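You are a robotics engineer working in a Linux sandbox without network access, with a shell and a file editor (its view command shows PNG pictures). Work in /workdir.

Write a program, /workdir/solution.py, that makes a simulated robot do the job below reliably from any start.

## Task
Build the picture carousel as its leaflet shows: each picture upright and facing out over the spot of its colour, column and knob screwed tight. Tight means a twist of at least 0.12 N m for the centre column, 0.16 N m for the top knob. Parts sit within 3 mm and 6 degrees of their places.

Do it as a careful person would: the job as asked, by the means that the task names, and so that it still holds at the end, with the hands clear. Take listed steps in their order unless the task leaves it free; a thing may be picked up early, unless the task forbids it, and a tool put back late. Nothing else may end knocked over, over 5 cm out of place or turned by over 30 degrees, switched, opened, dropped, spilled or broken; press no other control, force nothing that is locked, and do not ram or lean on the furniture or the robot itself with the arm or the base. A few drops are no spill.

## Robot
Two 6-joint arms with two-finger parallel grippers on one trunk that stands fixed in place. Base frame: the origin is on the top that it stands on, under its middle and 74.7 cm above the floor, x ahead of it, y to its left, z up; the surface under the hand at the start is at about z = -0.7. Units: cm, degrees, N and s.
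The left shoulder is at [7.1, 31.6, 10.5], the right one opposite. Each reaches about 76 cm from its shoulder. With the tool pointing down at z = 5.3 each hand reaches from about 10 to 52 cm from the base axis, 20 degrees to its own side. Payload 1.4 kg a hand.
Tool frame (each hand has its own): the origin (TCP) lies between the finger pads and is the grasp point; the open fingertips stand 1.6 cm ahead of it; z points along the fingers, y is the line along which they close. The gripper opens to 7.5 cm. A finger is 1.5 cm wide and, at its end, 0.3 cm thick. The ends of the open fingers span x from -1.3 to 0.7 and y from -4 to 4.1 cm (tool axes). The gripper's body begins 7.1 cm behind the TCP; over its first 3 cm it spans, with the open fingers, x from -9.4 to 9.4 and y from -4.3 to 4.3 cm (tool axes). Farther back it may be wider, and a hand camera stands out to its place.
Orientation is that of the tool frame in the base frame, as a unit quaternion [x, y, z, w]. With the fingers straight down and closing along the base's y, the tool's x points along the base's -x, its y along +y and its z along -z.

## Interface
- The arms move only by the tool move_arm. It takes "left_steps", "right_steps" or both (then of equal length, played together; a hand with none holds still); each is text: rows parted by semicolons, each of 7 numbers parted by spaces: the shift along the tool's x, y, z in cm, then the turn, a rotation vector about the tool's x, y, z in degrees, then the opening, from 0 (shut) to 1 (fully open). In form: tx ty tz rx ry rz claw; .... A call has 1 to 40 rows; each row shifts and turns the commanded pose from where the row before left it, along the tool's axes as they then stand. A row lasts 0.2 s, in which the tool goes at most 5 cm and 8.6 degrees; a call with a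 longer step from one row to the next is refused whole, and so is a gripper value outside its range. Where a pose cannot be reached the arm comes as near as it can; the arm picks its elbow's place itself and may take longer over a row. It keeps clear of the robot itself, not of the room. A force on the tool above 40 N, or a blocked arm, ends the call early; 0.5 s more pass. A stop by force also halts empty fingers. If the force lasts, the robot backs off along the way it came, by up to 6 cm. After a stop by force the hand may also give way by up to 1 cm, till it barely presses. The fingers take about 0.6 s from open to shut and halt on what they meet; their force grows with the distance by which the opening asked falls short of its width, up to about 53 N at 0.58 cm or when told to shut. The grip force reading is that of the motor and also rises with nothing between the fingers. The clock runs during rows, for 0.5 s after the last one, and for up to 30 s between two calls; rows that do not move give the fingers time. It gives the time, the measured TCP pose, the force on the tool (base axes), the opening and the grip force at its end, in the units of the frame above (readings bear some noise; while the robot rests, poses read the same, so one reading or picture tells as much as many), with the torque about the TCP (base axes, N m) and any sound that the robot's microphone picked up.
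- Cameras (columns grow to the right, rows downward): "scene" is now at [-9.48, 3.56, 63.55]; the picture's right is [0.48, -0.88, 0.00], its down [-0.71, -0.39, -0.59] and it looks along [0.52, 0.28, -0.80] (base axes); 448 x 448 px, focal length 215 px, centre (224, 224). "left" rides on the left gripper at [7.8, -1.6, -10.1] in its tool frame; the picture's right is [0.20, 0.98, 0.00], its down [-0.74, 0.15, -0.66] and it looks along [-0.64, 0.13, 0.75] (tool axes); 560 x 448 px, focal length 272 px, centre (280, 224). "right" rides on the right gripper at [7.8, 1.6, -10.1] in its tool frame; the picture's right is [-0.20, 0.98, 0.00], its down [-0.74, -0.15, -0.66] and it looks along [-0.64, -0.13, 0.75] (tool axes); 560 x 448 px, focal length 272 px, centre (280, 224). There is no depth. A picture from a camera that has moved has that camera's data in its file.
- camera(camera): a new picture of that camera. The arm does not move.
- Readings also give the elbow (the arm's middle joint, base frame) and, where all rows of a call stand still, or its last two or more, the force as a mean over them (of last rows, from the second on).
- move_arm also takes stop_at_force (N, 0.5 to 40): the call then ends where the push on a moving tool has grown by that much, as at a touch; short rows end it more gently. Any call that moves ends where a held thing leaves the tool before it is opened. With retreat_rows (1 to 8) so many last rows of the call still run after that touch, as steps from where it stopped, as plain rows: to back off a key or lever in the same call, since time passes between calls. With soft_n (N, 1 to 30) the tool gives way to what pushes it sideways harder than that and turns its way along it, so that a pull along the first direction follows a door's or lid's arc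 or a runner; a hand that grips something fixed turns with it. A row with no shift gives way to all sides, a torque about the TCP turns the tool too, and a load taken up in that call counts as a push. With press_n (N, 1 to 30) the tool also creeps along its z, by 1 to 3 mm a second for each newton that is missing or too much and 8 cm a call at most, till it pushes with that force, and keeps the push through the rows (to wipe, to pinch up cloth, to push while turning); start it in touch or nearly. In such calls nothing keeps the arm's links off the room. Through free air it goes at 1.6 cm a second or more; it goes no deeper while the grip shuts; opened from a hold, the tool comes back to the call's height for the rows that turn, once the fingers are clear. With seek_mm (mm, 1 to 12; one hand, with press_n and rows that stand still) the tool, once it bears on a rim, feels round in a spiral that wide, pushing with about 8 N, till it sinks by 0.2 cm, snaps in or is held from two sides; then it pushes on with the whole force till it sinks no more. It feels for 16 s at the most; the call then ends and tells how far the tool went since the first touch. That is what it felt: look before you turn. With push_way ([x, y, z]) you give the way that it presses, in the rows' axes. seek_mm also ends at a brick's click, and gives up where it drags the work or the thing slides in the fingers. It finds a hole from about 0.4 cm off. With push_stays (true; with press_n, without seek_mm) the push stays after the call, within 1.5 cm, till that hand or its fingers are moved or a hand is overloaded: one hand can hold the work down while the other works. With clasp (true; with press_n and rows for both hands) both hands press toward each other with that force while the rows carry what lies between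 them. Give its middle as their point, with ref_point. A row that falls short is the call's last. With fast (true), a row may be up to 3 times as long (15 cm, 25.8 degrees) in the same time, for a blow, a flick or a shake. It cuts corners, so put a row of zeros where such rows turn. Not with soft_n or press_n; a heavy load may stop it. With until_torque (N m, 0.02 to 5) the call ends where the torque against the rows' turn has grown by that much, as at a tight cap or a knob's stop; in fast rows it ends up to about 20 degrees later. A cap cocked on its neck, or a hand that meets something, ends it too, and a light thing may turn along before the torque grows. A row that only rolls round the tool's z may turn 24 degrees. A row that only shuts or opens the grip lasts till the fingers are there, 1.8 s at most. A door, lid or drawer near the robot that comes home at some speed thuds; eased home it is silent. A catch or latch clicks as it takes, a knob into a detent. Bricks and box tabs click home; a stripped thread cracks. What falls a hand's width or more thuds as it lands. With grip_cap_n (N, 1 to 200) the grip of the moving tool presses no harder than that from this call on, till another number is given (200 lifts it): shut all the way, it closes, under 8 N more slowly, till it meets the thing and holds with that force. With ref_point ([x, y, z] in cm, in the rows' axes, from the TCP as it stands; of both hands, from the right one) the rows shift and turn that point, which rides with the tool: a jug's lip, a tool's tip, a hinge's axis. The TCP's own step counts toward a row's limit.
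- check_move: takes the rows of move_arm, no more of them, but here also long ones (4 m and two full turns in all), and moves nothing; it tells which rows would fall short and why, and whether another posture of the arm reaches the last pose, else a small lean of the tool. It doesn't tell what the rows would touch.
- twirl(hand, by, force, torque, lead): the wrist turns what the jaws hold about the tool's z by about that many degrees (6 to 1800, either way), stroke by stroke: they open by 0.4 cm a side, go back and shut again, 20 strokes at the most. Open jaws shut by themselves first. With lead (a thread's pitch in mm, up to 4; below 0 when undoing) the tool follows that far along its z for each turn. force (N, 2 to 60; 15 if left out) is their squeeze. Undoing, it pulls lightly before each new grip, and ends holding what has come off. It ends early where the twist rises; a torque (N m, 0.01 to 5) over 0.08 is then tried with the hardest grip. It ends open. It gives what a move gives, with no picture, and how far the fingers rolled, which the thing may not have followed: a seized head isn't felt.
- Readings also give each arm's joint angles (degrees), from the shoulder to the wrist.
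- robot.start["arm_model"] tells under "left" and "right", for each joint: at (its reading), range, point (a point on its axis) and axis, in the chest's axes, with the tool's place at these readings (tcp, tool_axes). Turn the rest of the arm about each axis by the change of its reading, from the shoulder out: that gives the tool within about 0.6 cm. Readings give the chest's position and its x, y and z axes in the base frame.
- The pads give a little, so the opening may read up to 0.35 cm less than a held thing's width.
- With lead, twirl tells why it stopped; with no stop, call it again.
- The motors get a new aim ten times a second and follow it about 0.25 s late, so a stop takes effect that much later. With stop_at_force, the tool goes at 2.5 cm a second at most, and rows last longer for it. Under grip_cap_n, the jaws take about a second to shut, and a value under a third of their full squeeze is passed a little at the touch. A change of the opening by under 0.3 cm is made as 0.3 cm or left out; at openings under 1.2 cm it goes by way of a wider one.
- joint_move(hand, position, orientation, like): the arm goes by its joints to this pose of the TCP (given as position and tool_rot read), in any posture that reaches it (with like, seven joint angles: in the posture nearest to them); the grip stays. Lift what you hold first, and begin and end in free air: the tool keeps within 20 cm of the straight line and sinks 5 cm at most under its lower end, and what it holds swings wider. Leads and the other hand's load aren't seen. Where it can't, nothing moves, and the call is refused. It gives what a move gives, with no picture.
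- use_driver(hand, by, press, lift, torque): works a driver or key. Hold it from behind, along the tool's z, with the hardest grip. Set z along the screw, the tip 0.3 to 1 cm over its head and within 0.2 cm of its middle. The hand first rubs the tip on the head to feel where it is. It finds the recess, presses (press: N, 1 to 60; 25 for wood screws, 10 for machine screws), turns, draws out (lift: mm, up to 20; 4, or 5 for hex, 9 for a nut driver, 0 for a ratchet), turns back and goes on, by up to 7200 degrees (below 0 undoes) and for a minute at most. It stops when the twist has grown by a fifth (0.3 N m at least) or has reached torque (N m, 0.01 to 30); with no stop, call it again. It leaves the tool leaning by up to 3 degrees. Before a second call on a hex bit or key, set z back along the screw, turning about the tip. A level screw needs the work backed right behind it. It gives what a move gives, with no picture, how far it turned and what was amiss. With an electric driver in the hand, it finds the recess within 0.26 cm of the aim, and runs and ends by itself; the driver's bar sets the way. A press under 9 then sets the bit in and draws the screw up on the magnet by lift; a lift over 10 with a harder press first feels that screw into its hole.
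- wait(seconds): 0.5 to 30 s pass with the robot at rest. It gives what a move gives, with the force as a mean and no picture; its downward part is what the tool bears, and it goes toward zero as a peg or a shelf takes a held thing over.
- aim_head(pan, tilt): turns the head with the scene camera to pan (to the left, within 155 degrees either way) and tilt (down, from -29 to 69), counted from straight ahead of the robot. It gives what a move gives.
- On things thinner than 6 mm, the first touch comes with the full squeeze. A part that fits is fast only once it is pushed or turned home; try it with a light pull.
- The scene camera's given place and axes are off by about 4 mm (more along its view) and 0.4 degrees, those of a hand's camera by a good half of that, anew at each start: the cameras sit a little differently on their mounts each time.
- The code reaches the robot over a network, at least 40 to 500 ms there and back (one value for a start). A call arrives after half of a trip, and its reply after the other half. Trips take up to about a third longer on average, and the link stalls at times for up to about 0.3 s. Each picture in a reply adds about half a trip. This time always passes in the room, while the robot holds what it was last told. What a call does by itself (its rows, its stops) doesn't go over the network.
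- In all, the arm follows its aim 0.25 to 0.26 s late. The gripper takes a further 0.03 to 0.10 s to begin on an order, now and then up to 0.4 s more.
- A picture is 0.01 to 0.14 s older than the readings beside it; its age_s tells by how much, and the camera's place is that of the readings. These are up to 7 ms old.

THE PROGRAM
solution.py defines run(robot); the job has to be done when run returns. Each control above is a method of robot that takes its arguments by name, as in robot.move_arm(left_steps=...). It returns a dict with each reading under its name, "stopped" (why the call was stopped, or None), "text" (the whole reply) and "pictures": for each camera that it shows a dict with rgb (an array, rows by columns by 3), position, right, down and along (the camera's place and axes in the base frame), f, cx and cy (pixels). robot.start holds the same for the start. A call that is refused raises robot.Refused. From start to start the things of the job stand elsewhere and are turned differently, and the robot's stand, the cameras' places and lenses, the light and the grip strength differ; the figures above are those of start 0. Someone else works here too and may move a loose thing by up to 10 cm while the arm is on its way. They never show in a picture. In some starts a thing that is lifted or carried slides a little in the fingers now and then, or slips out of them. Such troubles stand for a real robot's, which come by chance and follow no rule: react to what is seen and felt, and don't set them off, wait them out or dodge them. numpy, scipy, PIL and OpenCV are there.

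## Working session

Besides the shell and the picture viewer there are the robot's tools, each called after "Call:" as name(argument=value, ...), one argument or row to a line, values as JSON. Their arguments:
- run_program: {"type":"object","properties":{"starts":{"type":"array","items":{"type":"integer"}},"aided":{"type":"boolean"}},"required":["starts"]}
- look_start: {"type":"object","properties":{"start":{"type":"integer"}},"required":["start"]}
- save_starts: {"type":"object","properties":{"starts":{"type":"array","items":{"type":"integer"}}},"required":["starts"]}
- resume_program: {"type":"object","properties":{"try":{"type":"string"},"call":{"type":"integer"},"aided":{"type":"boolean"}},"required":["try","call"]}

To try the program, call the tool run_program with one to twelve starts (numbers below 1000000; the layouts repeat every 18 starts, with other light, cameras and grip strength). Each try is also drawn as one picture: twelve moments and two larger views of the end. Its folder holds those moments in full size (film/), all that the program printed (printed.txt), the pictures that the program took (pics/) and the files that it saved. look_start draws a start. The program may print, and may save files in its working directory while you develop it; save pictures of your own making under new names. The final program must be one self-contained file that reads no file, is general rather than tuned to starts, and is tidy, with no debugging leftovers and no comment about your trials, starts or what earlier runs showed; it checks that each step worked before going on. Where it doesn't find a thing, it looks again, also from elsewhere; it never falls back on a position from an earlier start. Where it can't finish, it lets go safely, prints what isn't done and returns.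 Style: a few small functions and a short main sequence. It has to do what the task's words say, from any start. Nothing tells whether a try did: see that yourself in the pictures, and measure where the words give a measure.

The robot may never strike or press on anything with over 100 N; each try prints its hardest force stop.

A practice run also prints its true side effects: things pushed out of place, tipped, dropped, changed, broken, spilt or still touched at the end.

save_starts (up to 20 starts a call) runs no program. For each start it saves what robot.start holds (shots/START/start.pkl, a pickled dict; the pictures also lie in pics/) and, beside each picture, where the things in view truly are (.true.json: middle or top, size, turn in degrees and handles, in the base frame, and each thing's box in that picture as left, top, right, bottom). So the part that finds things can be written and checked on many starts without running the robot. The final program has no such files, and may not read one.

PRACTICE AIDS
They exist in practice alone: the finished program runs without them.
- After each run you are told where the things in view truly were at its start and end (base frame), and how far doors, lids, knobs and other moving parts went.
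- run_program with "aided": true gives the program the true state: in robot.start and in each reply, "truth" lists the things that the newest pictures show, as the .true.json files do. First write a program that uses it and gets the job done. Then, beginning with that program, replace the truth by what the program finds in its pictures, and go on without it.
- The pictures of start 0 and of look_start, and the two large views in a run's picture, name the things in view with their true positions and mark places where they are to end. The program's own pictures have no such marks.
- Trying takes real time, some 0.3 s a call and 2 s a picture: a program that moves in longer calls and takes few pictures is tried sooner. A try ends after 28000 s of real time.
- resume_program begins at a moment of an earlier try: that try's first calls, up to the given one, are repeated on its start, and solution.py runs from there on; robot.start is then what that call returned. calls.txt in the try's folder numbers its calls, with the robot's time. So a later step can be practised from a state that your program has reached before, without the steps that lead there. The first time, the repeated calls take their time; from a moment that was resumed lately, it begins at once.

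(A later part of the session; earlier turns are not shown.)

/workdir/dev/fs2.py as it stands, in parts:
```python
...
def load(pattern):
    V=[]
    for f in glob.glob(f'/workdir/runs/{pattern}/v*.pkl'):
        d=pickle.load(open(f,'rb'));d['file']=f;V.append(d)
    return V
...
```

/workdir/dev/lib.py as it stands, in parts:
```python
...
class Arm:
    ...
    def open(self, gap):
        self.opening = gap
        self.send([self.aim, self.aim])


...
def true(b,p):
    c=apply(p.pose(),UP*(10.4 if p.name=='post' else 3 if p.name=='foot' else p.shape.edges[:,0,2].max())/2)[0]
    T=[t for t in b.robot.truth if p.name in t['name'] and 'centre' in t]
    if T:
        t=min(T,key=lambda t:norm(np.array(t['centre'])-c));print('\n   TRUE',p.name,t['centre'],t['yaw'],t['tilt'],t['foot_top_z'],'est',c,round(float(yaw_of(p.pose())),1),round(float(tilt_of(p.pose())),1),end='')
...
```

```bash
cd /workdir; cat src/e_arm.py src/f_cell.py
```

```text
# ---------------------------------------------------------------- arms

MOUNTS = {"left": [7.785, -1.565, -10.08, -34.40, -27.93, 74.70], "right": [7.875, 1.667, -10.0, -29.58, -36.23, 96.79]}
LOWEST = np.array([-140, -60, 26, -84, 10, -113])
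HIGHEST = np.array([165, 112, 150, 85, 170, 113])
STICTION = np.array([0.5, 1.05, 0.9, 1.0, 0.7, 0.75])
SCATTER = np.array([0.15, 0.25, 0.28, 0.28, 0.13, 0.13])
BACKLASH = np.array([0.22, 0.05, 0.02, 0.05, 0.08, 0.07])
WOBBLE = [0.07, 0.06, 0.06, 0.1, 0.08, 0.1]
DRIFT = [0.04, 0.08, 0.08, 0.1, 0.05, 0.05]
STIFFNESS = np.radians([80, 80, 80, 10, 10, 10])  # N m per degree
FULL_GAP = 7.5
SHOULDER = np.array([0, 1.0, 0, 0, 0, 0])
FINGER_BALLS = np.array([(0.35, 1.3, 0.25), (-0.3, 1.3, 0.25), (0.35, 0.4, 0.35), (-1, 0.4, 0.35), (0.3, -1, 0.5), (-0.9, -1, 0.5),
                         (-2, -1, 0.5), (0.2, -2.6, 0.8), (-1.5, -2.6, 0.8), (-3.2, -2.6, 0.8), (0, -4.5, 1.2), (-2.5, -4.5, 1.2),
                         (-5, -4.6, 1.2), (0, -6, 1.5), (-3, -6, 1.5), (-6, -6, 1.5), (-8.6, -6.4, 1.5)])  # x, z, radius
HAND_BALLS = np.array([(x, y, -8.2, 2) for x in (-7.6, -4.4, -1.2) for y in (-3, 0, 3)]
                      + [(-4.4, 0, -11, 3.5), (-4.4, 0, -16.6, 4.5), (1, 0, -11.3, 1.6), (4.5, 0, -11.2, 1.9)])


class Arm:
    """One arm: where it is told to be (aim), where it reads (q), and how the truth differs from that."""
    parent = None

    def __init__(self, robot, belief, name):
        self.robot, self.belief, self.name, self.side = robot, belief, name, 1 if name == "left" else -1
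        self.base = Frame(belief, None, shift(6, 30 * self.side) @ rot("y", -0.9), [1.3, 0.3, 0.6, 0.3, 0.4, 0.2])
        self.camera = Frame(belief, self, to_pose(MOUNTS[name]), [0.16, 0.16, 0.3, 0.22, 0.22, 0.22])
        self.fingers = Part(belief, "fingers", OPEN_FINGERS, self, np.eye(4), np.zeros(6))
        self.flange = Frame(belief, None, np.eye(4), [0.15, 0.1, 0.2, 0, 0, 0])
        self.grip = Frame(belief, self, np.eye(4), np.zeros(6))
        self.offsets, self.sag, self.wobble = np.zeros(6), np.array([0, 0.05, 0.06, 0.5, 0.7, 0.5]), np.zeros(6)
        self.index = belief.sign_up(self, 18)
        belief.forget(self.index, [0.3, 0.6, 1.2, 3.5, 0.6, 3.5] + [0, 0.03, 0.08, 0.3, 0.4, 0.4] + WOBBLE)
        self.read(robot.start)
        self.aim, self.opening, self.in_step, self.held = self.q, FULL_GAP, False, None
        self.lag = 0.8 * STICTION

    def read(self, reply):
        pose = shift(*reply[self.name + "_position"])
        pose[:3, :3] = Rotation.from_quat(reply[self.name + "_tool_rot"]).as_matrix()
        self.read_pose(pose)
        self.reply, self.gap = reply, reply[self.name + "_finger_gap"]

    def read_pose(self, pose):
        self.q = inverse(self.side, shift(-6, -30 * self.side) @ pose)

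    def correct(self, step):
        self.offsets, self.sag, self.wobble = np.array([self.offsets, self.sag, self.wobble]) + step.reshape(3, 6)

    def errors(self, q):
        play = BACKLASH * np.clip((self.aim - self.q) / 0.4, -1, 1)
        return self.offsets + self.sag * gravity_torques(self.side, q) + self.wobble - play

    def pose(self, q=None):
        """The true pose of the tool, now or at other joint readings."""
        q = self.q if q is None else q
        return self.base.pose() @ forward(self.side, q + self.errors(q)) @ self.flange.local

    def solve(self, pose):
        """The joint readings at which the tool truly has this pose."""
        q = inverse(self.side, inv(self.base.pose()) @ pose @ inv(self.flange.local))
        return q - self.errors(q - self.offsets)

    def jacobian(self):
        twists, jacobian = self.joint_twists(self.q, np.zeros(3)), self.base.jacobian()
        jacobian[:, self.index] = np.c_[twists, twists * gravity_torques(self.side, self.q), twists]
        jacobian[:, self.flange.index] = adjoint(self.pose())
        return jacobian

    def solids(self):
        """The gripper, as it hides things from its camera."""
        half = self.gap / 2
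        places = [shift(0, half), shift(0, -half) @ np.diag([1, -1, 1, 1])]
        return np.concatenate([PALM] + [FINGER @ inv(place) for place in places]) @ inv(self.pose())

    def hand_balls(self, q, gap):
        """Centres and radii of balls that cover the hand."""
        x, z, radius = FINGER_BALLS.T
        fingers = [np.c_[x, side * (gap / 2 + radius), z, radius] for side in (-1, 1)]
        balls = np.concatenate(fingers + [HAND_BALLS, [(8.4, -1.6 * self.side, -11, 2.2)]])
        return apply(self.pose(q), balls[:, :3]), balls[:, 3]

    def limb_balls(self, q):
        """The same for the base, the upper arm (seven balls together), the forearm and the wrist."""
        frames = [self.base.pose() @ frame for frame, _ in links(self.side, q)]
        places = {0: [(0, 0, -7), (0, 0, -2)], 1: [(0, 0, z) for z in (0, 6.5, 13, 19.5, 26)],
                  2: [(x, 0, 6) for x in (2, 8, 14, 19, 24.5)], 3: [(3, 0, 4), (7.4, 0, 5)]}
        return np.concatenate([apply(frames[j], np.array(points)) for j, points in places.items()], -2), np.full(14, 4.6)

    def balls(self):
        return [np.concatenate(both) for both in zip(self.hand_balls(self.q, self.gap), self.limb_balls(self.q))]

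    def joint_twists(self, q, point):
        """How each joint moves a point of the tool, and turns the tool, per degree."""
        joints = links(self.side, q + self.errors(q))
        twists = np.array([np.r_[np.radians(np.cross(frame[:3, 3], axis)), axis] for frame, axis in joints]).T
        return adjoint(shift(*-point) @ self.base.pose()) @ twists

    def strain(self, q, point, force, torque=(0, 0, 0)):
        """How far the aim has to lie beyond the soft joints to exert this force and torque at the point."""
        twists = self.joint_twists(q, point)
        return (np.degrees(twists[:3].T) @ force / 100 + twists[3:].T @ torque) / STIFFNESS

    def picture(self):
        picture = self.robot.camera(camera=self.name)["pictures"][self.name]
        self.read_pose(camera_pose(picture) @ inv(to_pose(MOUNTS[self.name])))
        self.wobble = np.zeros(6)
        self.belief.forget(self.index[12:], WOBBLE)
        return picture

    def rows_to(self, aim, pace):
        """Rows along the straight way of the joints, at this share of the top speed."""
        for count in range(1, 400):
            poses = forward(self.side, np.linspace(self.aim, aim, count + 1))
            steps = np.array([to_twist(step) for step in inv(poses[:-1]) @ poses[1:]])
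            if norm(steps[:, :3], axis=1).max() < 4.9 * pace and norm(steps[:, 3:], axis=1).max() < 8.5 * pace:
                break
        self.aim = aim
        return [" ".join(f"{value:.5f}" for value in [*step, self.opening / FULL_GAP]) for step in steps]

    def send(self, aims, pace=1.0):
        """Commands the joints through these aims."""
        rows = [row for aim in aims for row in self.rows_to(np.clip(aim, LOWEST - 2.5, HIGHEST + 2.5), pace)]
        for first in range(0, len(rows), 40):
            with suppress(self.robot.Refused):
                self.read(self.robot.move_arm(**{self.name + "_steps": ";".join(rows[first:first + 40])}, fast=pace > 1))
                if not self.reply["stopped"] and "out of reach" not in self.reply["text"]:
                    continue
            self.aim, self.in_step = self.q, False
            raise Trouble(f"the {self.name} arm was stopped")

    def get_in_step(self):
        """After a stop or a hard push the robot's own aim is unknown; a move by the joints sets it anew."""
        pose = shift(6, 30 * self.side) @ forward(self.side, self.aim)
        with suppress(self.robot.Refused):
            self.read(self.robot.joint_move(hand=self.name, position=pose[:3, 3].tolist(),
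                                            orientation=Rotation.from_matrix(pose[:3, :3]).as_quat().tolist(),
                                            like=np.insert(self.aim, 2, 0).tolist()))
            self.in_step = True

    def move(self, goals, pace=1.0, rest=1):
        """Brings the joint readings through these goals, aiming ahead of them by the joints' friction."""
        aims, last, lead = [], self.q, self.aim - self.q
        for goal in goals:
            lead = np.where(abs(goal - last) > 0.15, 0.8 * STICTION * np.sign(goal - last), np.clip(lead, -STICTION, STICTION))
            aims, last = aims + [goal + lead], goal
        self.send([self.q + aims[0] - goals[0]] * (pace < 1) + aims + aims[-1:] * rest, pace)

    def steady(self):
        """The aim at which elbow and wrist creep least while other joints move."""
        return np.r_[self.aim[:2], self.q[2:] + [-0.3, 0.2, 0, 0]]

    def trim(self, goal, joints):
        """Sets these joints finely: each takes a run-up and stops behind its aim by as much as it last did."""
        run_up = np.where(joints, np.minimum(goal - 1.0 - np.maximum(STICTION, self.lag), self.aim), self.steady())
        aim = np.where(joints, goal + self.lag, self.steady())
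        self.send([run_up, *np.linspace(run_up, aim, 4), aim], 0.25)
        self.lag += 0.5 * joints * (np.clip(aim - self.q, -STICTION, 2.5 * STICTION) - self.lag)

    def open(self, gap):
        self.opening = gap
        self.send([self.aim, self.aim])


def camera_pose(picture):
    pose = shift(*picture["position"])
    pose[:3, :3] = Rotation.from_matrix(np.transpose([picture["right"], picture["down"], picture["along"]])).as_matrix()
    return pose


# ---------------------------------------------------------------- the bench

# A paint is a middle and a spread of log(red / green), log(blue / green) and log(brightness).
BLACK = (-0.03, 0.05, -1.5), (0.1, 0.1, 0.35)
PLATE_WOOD = (0.31, -0.22, -1.0), (0.1, 0.15, 0.5)
ROD_WOOD = (0.42, -0.55, -1.9), (0.18, 0.35, 0.6)
PURPLE = (0.22, 0.34, -1.0), (0.12, 0.14, 0.5)
BLUE = (-0.27, 0.27, -1.0), (0.12, 0.12, 0.35)
NOWHERE = shift(0, 0, -500)
FOLDED, PARKED, LOOKOUT = np.array([[0, -25.0, 95, 70, 90, 0], [0, 40, 42, 80, 90, 0], [0, -8, 84, 84, 90, 0]])


def standing(slide, turn):
    """The doubt about a thing that stands flat on its support."""
    return [slide, slide, 0.01, 0.05, 0.05, turn]


def sliding(slide, turn):
    return [slide, slide, 0, 0, 0, turn]


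def level(pose, z):
    return shift(pose[0, 3], pose[1, 3], z) @ rot("z", yaw_of(pose))


class Bench:
    """The robot and the kit: where everything is, and how the arms get round it."""

    def __init__(self, robot):
        self.robot, self.belief, self.parts, self.glide_heading = robot, Belief(), [], 0
        self.arms = [Arm(robot, self.belief, name) for name in MOUNTS]
        self.head = Frame(self.belief, None, shift(0, 0, 0.5) @ camera_pose(robot.start["pictures"]["scene"]), [0.4, 0.5, 0.7, 0.4, 0.4, 0.4])
        self.leaflet = self.add("leaflet", LEAFLET, None, shift(90))
        self.foot, self.turntable = self.add("foot", FOOT), self.add("turntable", TURNTABLE)
        self.column, self.roof = self.add("column", COLUMN), self.add("roof", ROOF)
        self.tray, self.post_rack = self.add("tray", TRAY), self.add("post rack", POST_RACK)
        self.picture_rack = self.add("picture rack", PICTURE_RACK)
        self.glides = [self.add("glide", GLIDE, self.tray, shift(0, y, 0.4)) for y in (7.7, 4.1, 0.5)]
        self.collar = self.add("collar", COLLAR, self.tray, shift(0, -3.3, 0.4))
        self.knob = self.add("knob", KNOB, self.tray, shift(0, -7.5, 0.4))
        self.posts = [self.add("post", POST, self.post_rack, shift(*hole, 0.6) @ rot("z", -60)) for hole in HOLES]
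        self.pictures = [self.add("picture", PICTURE, self.picture_rack, shift(*slot, 0.4) @ rot("z", -90)) for slot in SLOTS]
        # What stands on the table: paint, height and size of a patch of it, and the share of its edges that has to show.
        self.looks = {self.picture_rack: (PURPLE, 6, 3, 0.45), self.turntable: (PLATE_WOOD, 0.4, 4, 0.57),
                      self.roof: (PLATE_WOOD, 0.4, 4, 0.55), self.post_rack: (ROD_WOOD, 5, 4, 0.4), self.foot: (BLACK, 1, 3, 0.5),
                      self.tray: (BLUE, 0.4, 3, 0.5), self.column: (ROD_WOOD, 3.5, 0.8, 0.45)}

    def add(self, name, shape, parent=None, local=NOWHERE):
        self.parts.append(Part(self.belief, name, shape, parent, local, standing(0.05, 1)))
        return self.parts[-1]

    def other(self, arm):
        return self.arms[arm is self.arms[0]]

    def before_leaflet(self, points):
        """How far the points lie before the leaflet's plane, near which the wall and other leaflets stand."""
        return -apply(inv(self.leaflet.pose()), points)[..., 0]

    def covered(self, points, camera):
        eye, own = camera.pose()[:3, 3], [arm for arm in self.arms if arm is camera.parent]
        covered = hidden(points, eye, np.concatenate([thing.solids() for thing in self.parts + own]))
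        for centres, radii in [arm.balls() for arm in self.arms if arm not in own]:
            rays = unit(points - eye)
            along = np.clip((centres - eye) @ rays.T, 0, norm(points - eye, axis=1))
            covered |= (norm(eye + along[..., None] * rays - centres[:, None], axis=2) < radii[:, None]).any(0)
        return covered

    def look(self, arm):
        return View(arm.picture(), arm.camera, self.covered)

    def overview(self):
        self.head.loosen([0.1] * 6)
        return View(self.robot.camera(camera="scene")["pictures"]["scene"], self.head, self.covered)

    def resting(self, part, place):
        """The pose of a part that stands at this place, on the table or on whatever is there."""
        solids = np.concatenate([other.solids() for other in self.looks if other is not part])
        points = at_height(np.tile(place, (300, 1)), np.arange(300) / 20)
        return shift(*place, points[distance_to(solids, points) < 0.02, 2].max(initial=0))

    def has_room(self, part, places):
        """Which places are not taken by the leaflet or by the things found so far."""
        solids = np.concatenate([other.solids() for other in self.looks if other is not part])
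        return (distance_to(solids, places * [1, 1, 0]) > self.looks[part][2]) & (self.before_leaflet(places) > -8)

    def spot(self, view, part):
        """Looks for a part all over the free bench: fits it wherever its colour shows, and keeps the best fit."""
        paint, height, size, least = self.looks[part]
        part.put(None, NOWHERE, np.zeros(6))
        places = at_height(np.mgrid[0:90:1.0, -75:105:1.0].reshape(2, -1).T, height)
        places = places[view.shows(places) & self.has_room(part, places)]
        if not len(places):
            return False
        likeness, finds = view.likeness(paint, places, size), []
        for _ in range(8):
            place, colour = places[likeness.argmax()], likeness.max()
            likeness[norm(places - place, axis=1) < 3 + size] = 0
            part.put(None, shift(*place[:2]), standing(1 + 0.7 * size, part.shape.period / 4))
            for _ in range(2):
                share, measurement = view.match(part)
                if measurement:
                    part.put(None, level(part.local @ to_pose(measurement[0]), 0), standing(0.7, 4))
            seen = view.shows(apply(part.local, part.shape.edges[part.shape.edges[:, 3, 2] > 0.9, 0])).mean()
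            finds.append(((share * min(1, seen / 0.5) + 0.3 * colour) * self.has_room(part, part.local[:3, 3]), part.local))
        score, pose = max(finds, key=lambda find: find[0])
        part.put(None, shift(*pose[:3, 3]) @ rot("z", wrap(yaw_of(pose), part.shape.period)), standing(1.5, 8))
        if score < 0.42 or not view.fit(part, least) or not self.has_room(part, part.local[:3, 3]):
            part.put(None, NOWHERE, np.zeros(6))
        return part.local is not NOWHERE

    def clearance(self, arm, q, gap, skip=(), loaded=False, shyness=0.7):
        """The least distance from the hand and its load to anything else, for each set of joint angles."""
        centres, radii = arm.hand_balls(q, gap)
        if loaded and arm.held:
            load = load_of(arm.held, inv(arm.pose()) @ arm.held.pose())
            centres, radii = np.concatenate([centres, apply(arm.pose(q), load)], -2), np.r_[radii, np.full(len(load), 0.1)]
        solids = np.concatenate([part.solids() for part in self.parts if part not in skip and part is not arm.held])
        distance = np.min([distance_to(solids, centres), centres[..., 2], self.before_leaflet(centres) + 10], 0) - radii
        limbs, sizes = arm.limb_balls(q)
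        own = norm(centres[..., None, :] - limbs[..., None, :7, :], axis=-1) - radii[:, None] - sizes[:7] - shyness
        least = np.where(own.min((-1, -2)) > 0, distance.min(-1), -1)
        mast = np.linspace(np.zeros(3), self.head.pose()[:3, 3], 14), np.linspace(1.5, 6, 14)
        others, other_radii = mast if self.other(arm) in skip else map(np.concatenate, zip(mast, self.other(arm).balls()))
        apart = norm(np.concatenate([centres, limbs], -2)[..., None, :] - others, axis=-1) - np.r_[radii, sizes][:, None] - other_radii - 3
        return np.minimum(least, apart.min((-1, -2)))

    def route(self, arm, goal):
        """A clear way to the goal: the shoulder lifts the arm as far as needed, and lowers it again."""
        lifts = sorted([(a, b) for a in (0, 9, 18, 28, 42) for b in (0, 9, 18, 28, 42)], key=sum)
        ways = [[arm.q - a * SHOULDER, goal - b * SHOULDER] for a, b in lifts]
        ways += [[a, np.r_[a[0], posture[1:]], np.r_[b[0], posture[1:]], b] for a, b in ways for posture in (FOLDED, a, b)]
        for margin in (2.0, 0.8):
            for way in ways:
                path = np.concatenate([np.linspace(a, b, int(abs(b - a).max() / 2.5) + 2) for a, b in zip(way, way[1:])])
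                if path[:, 1].min() > LOWEST[1] and self.clearance(arm, path, arm.opening, loaded=True, shyness=-0.8).min() > margin:
                    return way + [goal]
        return None

    def travel(self, arm, goal):
        way = self.route(arm, goal)
        if not way:
            raise Trouble(f"there is no clear way for the {arm.name} arm")
        way = [q for q, last in zip(way, [arm.q] + way) if abs(q - last).max() > 1e-6]
        self.belief.loosen(arm.index[:6], DRIFT)
        arm.move(way, 1.0 if arm.held else 1.6, rest=2)
        if not arm.in_step:
            arm.get_in_step()

    def park(self, arm):
        """Folds the arm and swings it out of the way, as far as the wall allows."""
        for heading in (-125, -90, 0):
            goal = np.r_[heading, PARKED[1:]] if heading else FOLDED
            if self.before_leaflet(arm.hand_balls(np.linspace(FOLDED, goal, 12), FULL_GAP)[0]).min() > 12 or heading == 0:
                if abs(goal - arm.q).max() > 4:
                    self.travel(arm, goal)
                return


def load_of(part, pose):
    """Points that stand for a part with this pose in the hand."""
    return apply(pose, part.shape.edges[::len(part.shape.edges) // 50 + 1, 0])


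def effort(q):
    """How awkward these joint angles are; without end beyond the joints' ranges."""
    cost = (q[..., 5] / 100) ** 2 + ((q[..., 4] - 90) / 45) ** 2 + np.exp((q[..., 3] - HIGHEST[3]) / 2) + np.exp((LOWEST[2] - q[..., 2]) / 6)
    return np.where(((q > LOWEST) & (q < HIGHEST)).all(-1), cost, np.inf)


def lifted(arm, q, height):
    """The joint angles from which the shoulder alone lowers the tool by this height to q."""
    return q - np.multiply.outer(np.degrees(np.divide(height, norm(forward(arm.side, q)[:2, 3]) - 2)), SHOULDER)


def blindness(bench, arm, poses, points, skip):
    """For each pose of the tool, the share of the points that parts hide from its camera."""
    eyes = (poses @ arm.camera.local)[..., :3, 3]
    solids = np.concatenate([part.solids() for part in bench.parts if part not in skip])
    return np.mean([hidden(eyes.reshape(-1, 3), point, solids) for point in points], 0).reshape(eyes.shape[:-1])


def viewpoint(bench, arm, part, used=(), distances=(14,)):
    """Joint angles from which the hand's camera sees the part, unlike those used before; or None."""
    points = np.concatenate([load_of(member, member.pose()) for member in part.family()])
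    middle = (points.min(0) + points.max(0)) / 2
    heading = np.degrees(np.arctan2(*(middle - arm.base.pose()[:3, 3])[1::-1]))
    turn, pitch, roll, far = np.reshape(np.meshgrid(range(-40, 41, 20), range(10, 61, 10), range(-60, 61, 30), distances), (4, -1))
    poses = shift(*middle) @ rot("z", heading + turn) @ rot("y", 180 - pitch) @ rot("z", roll) @ shift(0.8 * (far - 15), 0, -14)
    q = arm.solve(poses)
    cost = 0.5 * effort(q) + (pitch / 45) ** 2 + far / 30 + 5 * blindness(bench, arm, poses, points[::len(points) // 10 + 1], part.family())
    for before in used:
        cost += 1.5 * np.exp(-(((q - before)[:, 3:] / [40, 25, 60]) ** 2).sum(1))
    for best in np.argsort(cost)[:np.isfinite(cost).sum()]:
        if bench.clearance(arm, lifted(arm, q[best], [0, 4]), FULL_GAP, loaded=True).min() > 2.5 and bench.route(arm, q[best]):
            return q[best]
    return None


def find_leaflet(bench, view):
    """The leaflet stands behind the tray, leaning back."""
    bench.leaflet.put(None, bench.tray.pose() @ shift(8, 18) @ rot("y", 29), [3, 5, 1.5, 2, 2, 3])
    return view.fit(bench.leaflet)


def outlooks(bench):
    """Yields views of the bench: the scene camera's, those of the hands as they swing over it, and some behind the posts."""
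    yield bench.overview()
    for arm in bench.arms:
        for heading in (-75, -40, -5, 30):
            bench.park(bench.other(arm))
            if bench.route(arm, np.r_[heading, LOOKOUT[1:]]):
                bench.travel(arm, np.r_[heading, LOOKOUT[1:]])
                yield bench.look(arm)
    yield from inspect(bench, bench.post_rack, (22,))


def inspect(bench, part, distances=(14, 22)):
    """Yields close views of the part, each from somewhere else."""
    for arm in sorted(bench.arms, key=lambda arm: (bool(arm.held), norm((part.pose() - arm.base.pose())[:2, 3]))):
        used, arm.opening = [], 0 if arm.held else FULL_GAP
        bench.park(bench.other(arm))
        while len(used) < 3 and (q := viewpoint(bench, arm, part, used, distances)) is not None:
            used.append(q)
            bench.travel(arm, q)
            yield bench.look(arm)


def locate(bench, part):
    """Measures a large part from close by. Tells whether it is about where it was believed to be."""
    for view in inspect(bench, part):
        part.loosen(sliding(2, part.shape.period / 3 if part in (bench.foot, bench.column) else 8))
        if view.fit(part, bench.looks[part][3]):
            return part is not bench.column or bench.has_room(part, part.pose()[:3, 3])
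    return False


def find(bench, part):
    """Looks for a large part from everywhere. If that is in vain, the part is left where it was believed to be."""
    pose = part.pose()
    for view in outlooks(bench):
        if bench.spot(view, part) and locate(bench, part):
            return
    part.put(None, pose, standing(1, 5))


def seek(bench, part):
    """Looks for a small round part in widening circles. Tells whether it was found."""
    centre, twins = part.pose()[:2, 3], [twin for twin in bench.parts if twin.shape is part.shape and twin is not part]

    def rate(view, place):
        share = 0
        for doubt in (1.5, 1.5, 0.3):
            part.put(None, bench.resting(part, place), standing(doubt, 0))
            share, measurement = view.match(part)
            if share < 0.45:
                return 0, None
            place = apply(part.local, measurement[0][:3])[0, :2]
        whole = len(view.visible_edges(part)) > 0.45 * len(part.shape.edges)
        return share * whole * all(norm(twin.pose()[:2, 3] - place) > 1.2 for twin in twins), part.local

    for middle in [centre, *ring(6, 15, 0, centre), *ring(12, 30, 0, centre)]:
        part.put(None, bench.resting(part, middle), np.zeros(6))
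        for view in islice(inspect(bench, part, (22, 28)), 3 if middle is centre else 1):
            share, pose = max((rate(view, middle + step) for step in np.mgrid[-9:10:3, -9:10:3].reshape(2, -1).T), key=lambda find: find[0])
            part.put(None, pose if share > 0.62 else bench.resting(part, middle), standing(0.3, 0))
            if share > 0.62:
                return True
    return False


def survey(bench):
    """Finds the kit, first only as much of it as is needed to park the arms."""
    view = bench.overview()
    if bench.spot(view, bench.picture_rack) and bench.spot(view, bench.tray):
        find_leaflet(bench, view)
    for arm in bench.arms:
        arm.move([arm.q - 15 * SHOULDER, np.r_[arm.q[0], FOLDED[1:]]], 1.6)
        arm.get_in_step()
        bench.park(arm)
    unseen = list(bench.looks)
    for view in outlooks(bench):
        if not (unseen := [part for part in unseen if not bench.spot(view, part)]):
            break
    else:
        raise Trouble(f"the {unseen[0].name} is nowhere to be seen")
    for arm in bench.arms:
        bench.park(arm)
    find_leaflet(bench, bench.overview())


def calibrate(bench, arm):
    """Looks at the large parts from varied postures, which teaches the filter the arm's errors."""
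    large = [bench.turntable, bench.foot, bench.roof, bench.picture_rack, bench.post_rack, bench.tray]
    near = sorted(large[:4], key=lambda part: norm((part.pose() - arm.base.pose())[:2, 3]))
    used = []
    for part in [near[0], near[0], near[1], near[0], near[2], near[1], near[0]]:
        q = viewpoint(bench, arm, part, used)
        if q is not None:
            used.append(q)
            bench.travel(arm, q)
            view = bench.look(arm)
            view.fit(arm.fingers, 0.55)
            if view.fit(part, 0.5):
                for other in large:
                    if other is not part and view.shows(apply(other.pose(), other.shape.edges[:, 0])).mean() > 0.35:
                        view.fit(other, 0.5)
    bench.park(arm)
```

```bash
cd /workdir; cat src/c_parts.py; cat dev/go.sh; cat dev/e13.py | head -80; cat dev/s.sh; cat dev/fk.sh
```

```text
COLOURS = {"red": 0, "yellow": 50, "green": 125, "blue": 220, "orange": 25, "purple": 278}  # hues, in the spots' order
SOCKETS, SPOTS, POCKETS = ring(6, 6.61), ring(6, 6.57, 30), ring(3, 4.2)

FOOT = Shape(120).prism(ring(48, 5.99), 0, 2.0).prism(ring(10, 0.4), 2.0, 2.9).marks([ring(14, 0.77, 0, c) for c in POCKETS], 2.0)
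GLIDE = Shape(0).prism(ring(14, 0.7), 0.08, 1.02)
TURNTABLE = (Shape(60).prism(ring(6, 8.3), 0, 1.75).prism(ring(24, 1.39), 1.75, 3.5).prism(ring(10, 0.33), 3.5, 4.45)
             .marks([ring(3, 0.92, 180 + 60 * k, c) for k, c in enumerate(SOCKETS)] + [ring(10, 0.53, 0, c) for c in SPOTS], 1.75))
COLUMN = Shape(45, 0.4).prism(ring(8, 1.2, 22.5), 0, 6.95).prism(ring(10, 0.38), 6.95, 10.32)
POST = Shape(120).prism(ring(6, 1.097, 30), 1.02, 9.68).prism(ring(10, 0.13), 9.68, 10.33)
for face in at_height(ring(3, 1), 0):
    for lip in (0.95 * face + 0.19 * np.cross(UP, face), 0.95 * face - 0.19 * np.cross(UP, face)):
        POST.line(lip + 1.3 * UP, lip + 9 * UP, face, face)
PICTURE = Shape(360).prism(oblong(5.6, 0.3), 0, 8.6)  # it faces along its -y
ROOF = (Shape(60).prism(ring(6, 8.3), 0, 0.6).prism(ring(24, 1.48), 0.6, 1.8)
        .marks([ring(10, 0.39, 0, c) for c in SOCKETS], 0.6).marks([ring(10, 0.42)], 1.8))
COLLAR = Shape(0, least=0.46).prism(ring(20, 1.1), 0, 0.9).marks([ring(10, 0.45)], 0.9)
KNOB = Shape(0, least=0.4).prism(ring(24, 1.29), 0.03, 1.8).marks([ring(24, 1.13)], 1.95)
HOLES, SLOTS = [(x, y) for x in (-2.4, 2.4) for y in (-4.8, 0, 4.8)], [(x, y) for x in (-6.2, 0, 6.2) for y in (-4.4, 4.4)]
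POST_RACK = Shape(180, 0.75).prism(oblong(10, 15), 0, 1.6).marks([oblong(1.53, 1.53) + hole for hole in HOLES], 1.6)
PICTURE_RACK = Shape(180, 0.8).prism(oblong(16, 17), 0, 1.6).marks([oblong(0.4, 5.8) + slot for slot in SLOTS], 1.6)
TRAY = Shape(180, 0.8).marks([np.concatenate([ring(12, 1.1, 90 * k, c)[:4] for k, c in enumerate(oblong(6.4, 19.7))])], 0.85)
TRAY.solids = Shape(0).prism(oblong(8.4, 21.7), 0, 0.4).solids
LEAFLET = Shape(360, 1.0).prism(oblong(0.4, 42), 0.3, 30)

OPEN_FINGERS = Shape(0, 0.2)  # their outline, in the tool's frame
for mirror in ([1, 1, 1], [1, -1, 1]):
    corners = np.array([(0.63, 5.89, -4.3), (0.67, 4.53, -1.17), (0.68, 4.03, 1.54), (0.68, 3.75, 1.54), (-0.55, 3.8, 1.62),
                        (-3.93, 3.64, -3.63)]) * mirror
    for a, b in zip(corners, corners[1:]):
        OPEN_FINGERS.line(a, b, -UP, -UP)
FINGER = np.array([solid([(x, y, z) for z, xs, ys in sections for x in xs for y in ys]) for sections in (
    [(1.7, (-0.6, 0.8), (-0.08, 0.4)), (-1.3, (-2.7, 0.9), (0.0, 0.85))],
    [(-1.3, (-2.7, 0.9), (0.0, 0.9)), (-7.0, (-8.5, 1.3), (0.2, 3.3))])])
PALM = np.array([solid([(x, y, z) for x in (-9.4, 0.6) for y in (-6, 6) for z in (-6.3, -25)])])


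# usage: go.sh e9 FAKESTART|- [RUN/checkpoint]
cd /workdir; sh dev/mk.sh; cat dev/lib.py dev/$1.py > solution.py
if [ -n "$3" ]; then python3 -c "
import zlib,base64;print('CHECK=',base64.b64encode(zlib.compress(open('/workdir/runs/$3.pkl','rb').read())))" >> solution.py; grep "SAVE $(basename $3) " runs/$(dirname $3)/out.txt; fi
if [ "$2" != - ]; then cd /tmp/f; (cat /workdir/solution.py /workdir/dev/fake.py; echo "DBG['log']=0;run(Fake($2))") > f.py; OMP_NUM_THREADS=1 python3 f.py; tail -n ${N:-3} out.txt | cut -c1-200; fi

job=run
@guarded
def run(robot):job(Spy(robot))
for d in /workdir/runs/$1*; do echo "$(basename $d): $(grep -oE 'TAKE [a-z]+|Trying again.*|Giving.*|The carousel is built|[A-Za-z]*Error.*|Trouble.*|Refused.*| ! .*' $d/out.txt | sed -E 's/TAKE (....)[a-z]*/\1/; s/Trying again, since the/~/' | cut -c1-110 | uniq -c | sed -E 's/^ *1 //; s/^ +//' | tr '\n' ' ')"; done
# fk.sh START : kinematic dry run of solution.py
mkdir -p /tmp/f$1; cd /tmp/f$1; rm -f *; (cat /workdir/solution.py /workdir/dev/fake.py; echo "DBG['log']=0;run(Fake($1))") > f.py; OMP_NUM_THREADS=1 python3 f.py
echo "$1: $(grep -oE 'TAKE.*pitch [-0-9]*|COST ([6-9]|[0-9][0-9])\.|Try.*|[A-Za-z]*Error.*|Giving.*' out.txt | sed -E 's/ t=[0-9.]+ call=[0-9]+//; s/TAKE (...)[a-z]* (.)[a-z]* pitch /\1.\2/' | cut -c1-80| tr '\n' ' ') arcs $(grep -oE ' s [0-9]+' out.txt | uniq | tr -d '\n')"
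```

```bash
cd /workdir; ls shots/9 shots/9/pics; python3 - <<'E'
import json,glob,numpy as np
for s in range(18):
    t={}
    for k in (s,s+18,s+36):
        for f in glob.glob(f'shots/{k}/pics/*.true.json'):
            d=json.load(open(f))
            if s==9 and k==9 and 'scene' in f: print(str(d)[:600])
            break
    
E
```

```text
shots/9:
pics
start.pkl

shots/9/pics:
000_left.json
000_left.png
000_left.true.json
000_right.json
000_right.png
000_right.true.json
000_scene.json
000_scene.png
000_scene.true.json
{'time_s': 0.0, 'things': [{'name': 'carousel foot', 'centre': [49.2, 28.6, 1.2], 'size': [12.0, 12.0, 3.0], 'yaw': 44.0, 'tilt': 0, 'foot_top_z': [-0.3, 2.7], 'box': [225, 192, 252, 214]}, {'name': 'nylon glide', 'centre': [49.1, 10.6, 0.7], 'size': [1.4, 1.4, 1.1], 'yaw': 44.0, 'tilt': 0, 'foot_top_z': [0.1, 1.2]}, {'name': 'nylon glide', 'centre': [46.5, 8.1, 0.7], 'size': [1.4, 1.4, 1.1], 'yaw': 44.0, 'tilt': 0, 'foot_top_z': [0.1, 1.2]}, {'name': 'turntable', 'centre': [36.5, 43.7, 2.0], 'size': [16.6, 14.4, 4.5], 'yaw': 148.0, 'tilt': 0, 'foot_top_z': [-0.3, 4.2], 'box': [192, 196, 211, 
```

View /workdir/shots/9/pics/000_scene.png

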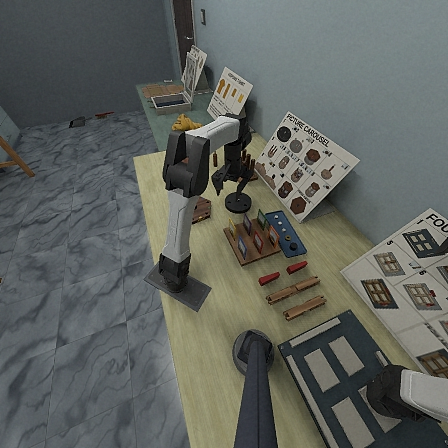

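```bash
cd /workdir; python3 - <<'E'
import json,glob,numpy as np
def things(s):
    t={}
    for k in (s,s+18,s+36):
        for f in glob.glob(f'shots/{k}/pics/*.true.json'):
            for th in json.load(open(f))['things']:
                t.setdefault(th['name'],{})[tuple(np.round(th['centre'][:2]))]=th
    return t
t=things(9)
for n,v in t.items(): print(n,[ (tuple(x['centre'][:2]),x['yaw']) for x in v.values()][:6], list(v.values())[0]['size'])
for s in range(18):
    t=things(s); o=[]
    for key in ('foot','turntable','column','roof','knob','collar','glide','post','picture'):
        c=[x['centre'] for n,v in t.items() if key in n and 'rack' not in n and 'leaflet' not in n for x in v.values()]
        if c:
            c=np.array(c)[:,:2]; l=np.linalg.norm(c-[6,30],axis=1); r=np.linalg.norm(c-[6,-30],axis=1)
            o.append(f"{key[:4]} {l.mean():.0f}/{r.mean():.0f}")
    print(s,' '.join(o))
E
```

```text
carousel foot [((49.2, 28.6), 44.0)] [12.0, 12.0, 3.0]
nylon glide [((49.1, 10.6), 44.0), ((46.5, 8.1), 44.0)] [1.4, 1.4, 1.1]
turntable [((36.5, 43.7), 148.0)] [16.6, 14.4, 4.5]
grooved post [((71.9, 41.6), -99.0), ((68.9, 37.9), -99.0), ((65.8, 34.2), -99.0), ((75.6, 38.6), -99.0), ((72.6, 34.9), -99.0), ((69.5, 31.1), -99.0)] [1.9, 2.2, 10.4]
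small red picture [((30.6, 11.9), -129.0)] [5.6, 0.3, 8.6]
small yellow picture [((31.4, 22.6), -129.0)] [5.6, 0.3, 8.6]
small green picture [((41.0, 14.8), -129.0)] [5.6, 0.3, 8.6]
small blue picture [((25.8, 15.8), -129.0)] [5.6, 0.3, 8.6]
small orange picture [((35.4, 8.0), -129.0)] [5.6, 0.3, 8.6]
small purple picture [((36.2, 18.7), -129.0)] [5.6, 0.3, 8.6]
carousel roof [((65.9, 72.7), 50.0)] [16.6, 14.4, 1.8]
0 foot 26/46 turn 20/67 colu 46/85 roof 31/87 coll 51/48 post 43/76 pict 44/35
1 foot 35/50 turn 25/67 glid 55/44 post 44/71 pict 48/30
2 foot 22/50 turn 20/68 roof 36/92 coll 50/40 post 36/75 pict 38/32
3 foot 25/41 turn 24/66 roof 33/87 glid 53/44 post 40/73 pict 45/32
4 foot 22/63 turn 25/82 colu 55/102 roof 44/104 coll 40/58 post 46/90 pict 30/48
5 foot 36/36 turn 17/57 glid 55/41 post 38/64 pict 53/25
6 foot 38/52 turn 17/63 glid 56/42 post 42/70 pict 49/29
7 foot 37/33 turn 22/52 glid 56/38 post 43/61 pict 58/22
8 foot 25/45 turn 21/68 roof 35/91 glid 52/37 post 37/70 pict 43/28
9 foot 43/73 turn 33/80 roof 74/119 glid 47/57 post 65/93 pict 31/53
10 foot 36/30 turn 25/54 glid 62/41 post 43/63 pict 59/26
11 foot 29/74 turn 24/84 colu 57/108 roof 49/108 post 48/96 pict 28/54
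12 foot 19/71 turn 31/91 colu 51/106 roof 59/117 knob 37/59 post 45/95 pict 25/54
13 foot 32/44 turn 24/62 glid 59/44 post 44/71 pict 51/30
14 foot 53/19 turn 34/34 glid 76/41 post 48/50 pict 74/29
15 foot 21/43 turn 20/64 roof 24/83 coll 52/40 post 36/69 pict 44/28
16 foot 42/31 turn 19/46 glid 61/40 post 38/60 pict 60/26
17 foot 44/37 turn 18/45 glid 65/40 post 43/61 pict 60/25
```

```bash
cd /workdir; nproc; for n in $(seq 0 17); do [ -f /tmp/f$n/out.txt ] && echo "$n: $(grep -E 'TAKE (knob|collar|roof|column)|COST' /tmp/f$n/out.txt | grep -B1 -E 'TAKE (knob|collar|roof|column)' | grep -v '^--' | sed -E 's/ t=[0-9.]+ call=[0-9]+//' | cut -c1-32 | tr '\n' ' ')"; done; grep -n "COST" dev/dbg0.py; grep -n "def " dev/hs.py
```

```text
2
0: COST 0.0 TAKE column left pitch 10 [-16,  COST 0.1 TAKE column left pitch 10 [44, - COST 0.2 TAKE column left pitch 5 [40, 2, COST 0.2 TAKE column left pitch 5 [41, 3, COST 0.3 TAKE column left pitch 5 [39, 1, COST 0.2 TAKE column left pitch 5 [40, 2, COST 0.2 TAKE column left pitch 5 [41, 3, COST 0.3 TAKE column left pitch 5 [39, 1, COST 0.2 TAKE column left pitch 5 [40, 2, COST 0.1 TAKE roof left pitch 15 [-55, 20 COST 0.2 TAKE collar left pitch 15 [39, 5 COST 0.4 TAKE knob left pitch 20 [42, 60, 
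1: COST 0.1 TAKE column left pitch 10 [-13,  COST 0.1 TAKE column left pitch 10 [33, 1 COST 0.2 TAKE column left pitch 10 [33, 1 COST 0.3 TAKE column left pitch 10 [32, 1 COST 0.2 TAKE column left pitch 10 [33, 1 COST 0.2 TAKE column left pitch 10 [33, 1 COST 0.3 TAKE column left pitch 10 [33, 1 COST 0.2 TAKE column left pitch 10 [33, 1 COST 0.2 TAKE column left pitch 10 [33, 1 COST 0.1 TAKE roof left pitch 15 [-41, 18 COST 0.8 TAKE collar right pitch 30 [22,  COST 1.0 TAKE knob right pitch 30 [17, 13 
2: COST 0.0 TAKE column left pitch 10 [-97,  COST 0.1 TAKE column left pitch 10 [34, - COST 0.2 TAKE column left pitch 10 [34, - COST 0.3 TAKE column left pitch 5 [34, -7 COST 0.2 TAKE column left pitch 5 [31, -8 COST 0.2 TAKE column left pitch 10 [34, - COST 0.3 TAKE column left pitch 5 [34, -7 COST 16.0 TAKE roof left pitch 15 [-53, 19 COST 11.2 TAKE collar left pitch 35 [48, 3 COST 0.3 TAKE knob left pitch 20 [51, 53, 
3: COST 0.4 TAKE column left pitch 5 [-17, 4 COST 0.3 TAKE column left pitch 5 [53, -1 COST 0.2 TAKE column left pitch 5 [51, -1 COST 0.2 TAKE column left pitch 5 [53, -1 COST 0.2 TAKE column left pitch 5 [51, -2 COST 0.2 TAKE column left pitch 5 [52, -1 COST 0.2 TAKE column left pitch 5 [53, -1 COST 0.2 TAKE column left pitch 5 [51, -2 COST 0.3 TAKE roof left pitch 20 [-86, 52 COST 0.2 TAKE collar right pitch 20 [27,  COST 0.3 TAKE knob right pitch 20 [21, 23 
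4: TAKE column left pitch 35 [-40,  TAKE column left pitch 5 [-3, -9 TAKE column left pitch 10 [1, -1 TAKE column left pitch 5 [-3, -9 TAKE column left pitch 5 [-2, -8 TAKE column left pitch 10 [1, -1 TAKE column left pitch 5 [-3, -9 TAKE column left pitch 5 [0, -8, TAKE roof left pitch 15 [-79, 34 TAKE collar left pitch 10 [24, 3 TAKE knob left pitch 15 [29, 31, 
5: COST 0.1 TAKE column left pitch 10 [-9, 2 COST 0.4 TAKE column right pitch 10 [56,  COST 0.4 TAKE column right pitch 10 [56,  COST 0.0 TAKE column left pitch 10 [56, 1 COST 0.2 TAKE column left pitch 10 [56, 1 COST 0.2 TAKE column left pitch 10 [56, 1 COST 0.2 TAKE column right pitch 10 [58,  COST 0.2 TAKE column right pitch 10 [58,  COST 0.2 TAKE column left pitch 10 [56, 1 COST 0.1 TAKE roof left pitch 15 [-69, 39 COST 0.1 TAKE collar right pitch 15 [21,  COST 0.1 TAKE knob right pitch 15 [15, 22 
6: 
7: COST 0.3 TAKE column left pitch 20 [5, 49 COST 0.3 TAKE column right pitch 10 [57,  COST 0.3 TAKE column left pitch 10 [62, 1 COST 0.0 TAKE column right pitch 10 [59,  COST 0.2 TAKE column left pitch 10 [60, 1 COST 0.2 TAKE column right pitch 10 [59,  COST 0.2 TAKE column right pitch 10 [59,  COST 0.2 TAKE column left pitch 10 [60, 1 COST 0.1 TAKE column right pitch 10 [58,  COST 14.8 TAKE roof left pitch 15 [-24, -2 COST 11.7 TAKE collar right pitch 30 [15,  COST 0.1 TAKE knob right pitch 15 [9, 13, 
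9: COST 3.6 TAKE column left pitch 55 [-16,  COST 0.1 TAKE column left pitch 15 [3, 33 
10: COST 0.1 TAKE column left pitch 15 [4, 45 COST 0.1 TAKE column left pitch 10 [66, 1 COST 0.2 TAKE column right pitch 10 [60,  COST 0.3 TAKE column left pitch 10 [67, 1 COST 0.3 TAKE column left pitch 10 [65, 1 COST 0.2 TAKE column right pitch 10 [63,  COST 0.2 TAKE column right pitch 10 [62,  COST 0.3 TAKE column left pitch 10 [65, 1 COST 14.7 TAKE roof left pitch 15 [-49, 12 COST 11.7 TAKE collar right pitch 30 [5, 1 COST 0.1 TAKE knob right pitch 15 [0, 23, 
11: 
14: TAKE column left pitch 35 [15, 1 TAKE column right pitch 10 [30,  
17: TAKE column left pitch 15 [-5, 5 TAKE column right pitch 10 [43,  TAKE column right pitch 10 [44,  TAKE column right pitch 10 [44,  TAKE column right pitch 10 [44,  TAKE column right pitch 10 [44,  TAKE column right pitch 10 [43,  TAKE column right pitch 10 [44,  TAKE column right pitch 10 [44,  TAKE roof left pitch 20 [-91, 12 TAKE collar right pitch 15 [1, 2 TAKE knob right pitch 20 [-6, 21 
69:    wrapf('choose',lambda r,b,p,s,d:print(f'\nCOST {plan(b,p,s,d)[0]:.1f}',end='') if DBG.get('log',1)==0 else 0)
3:def heldviews(pat,names):
13:def setup(r,n,name):
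```

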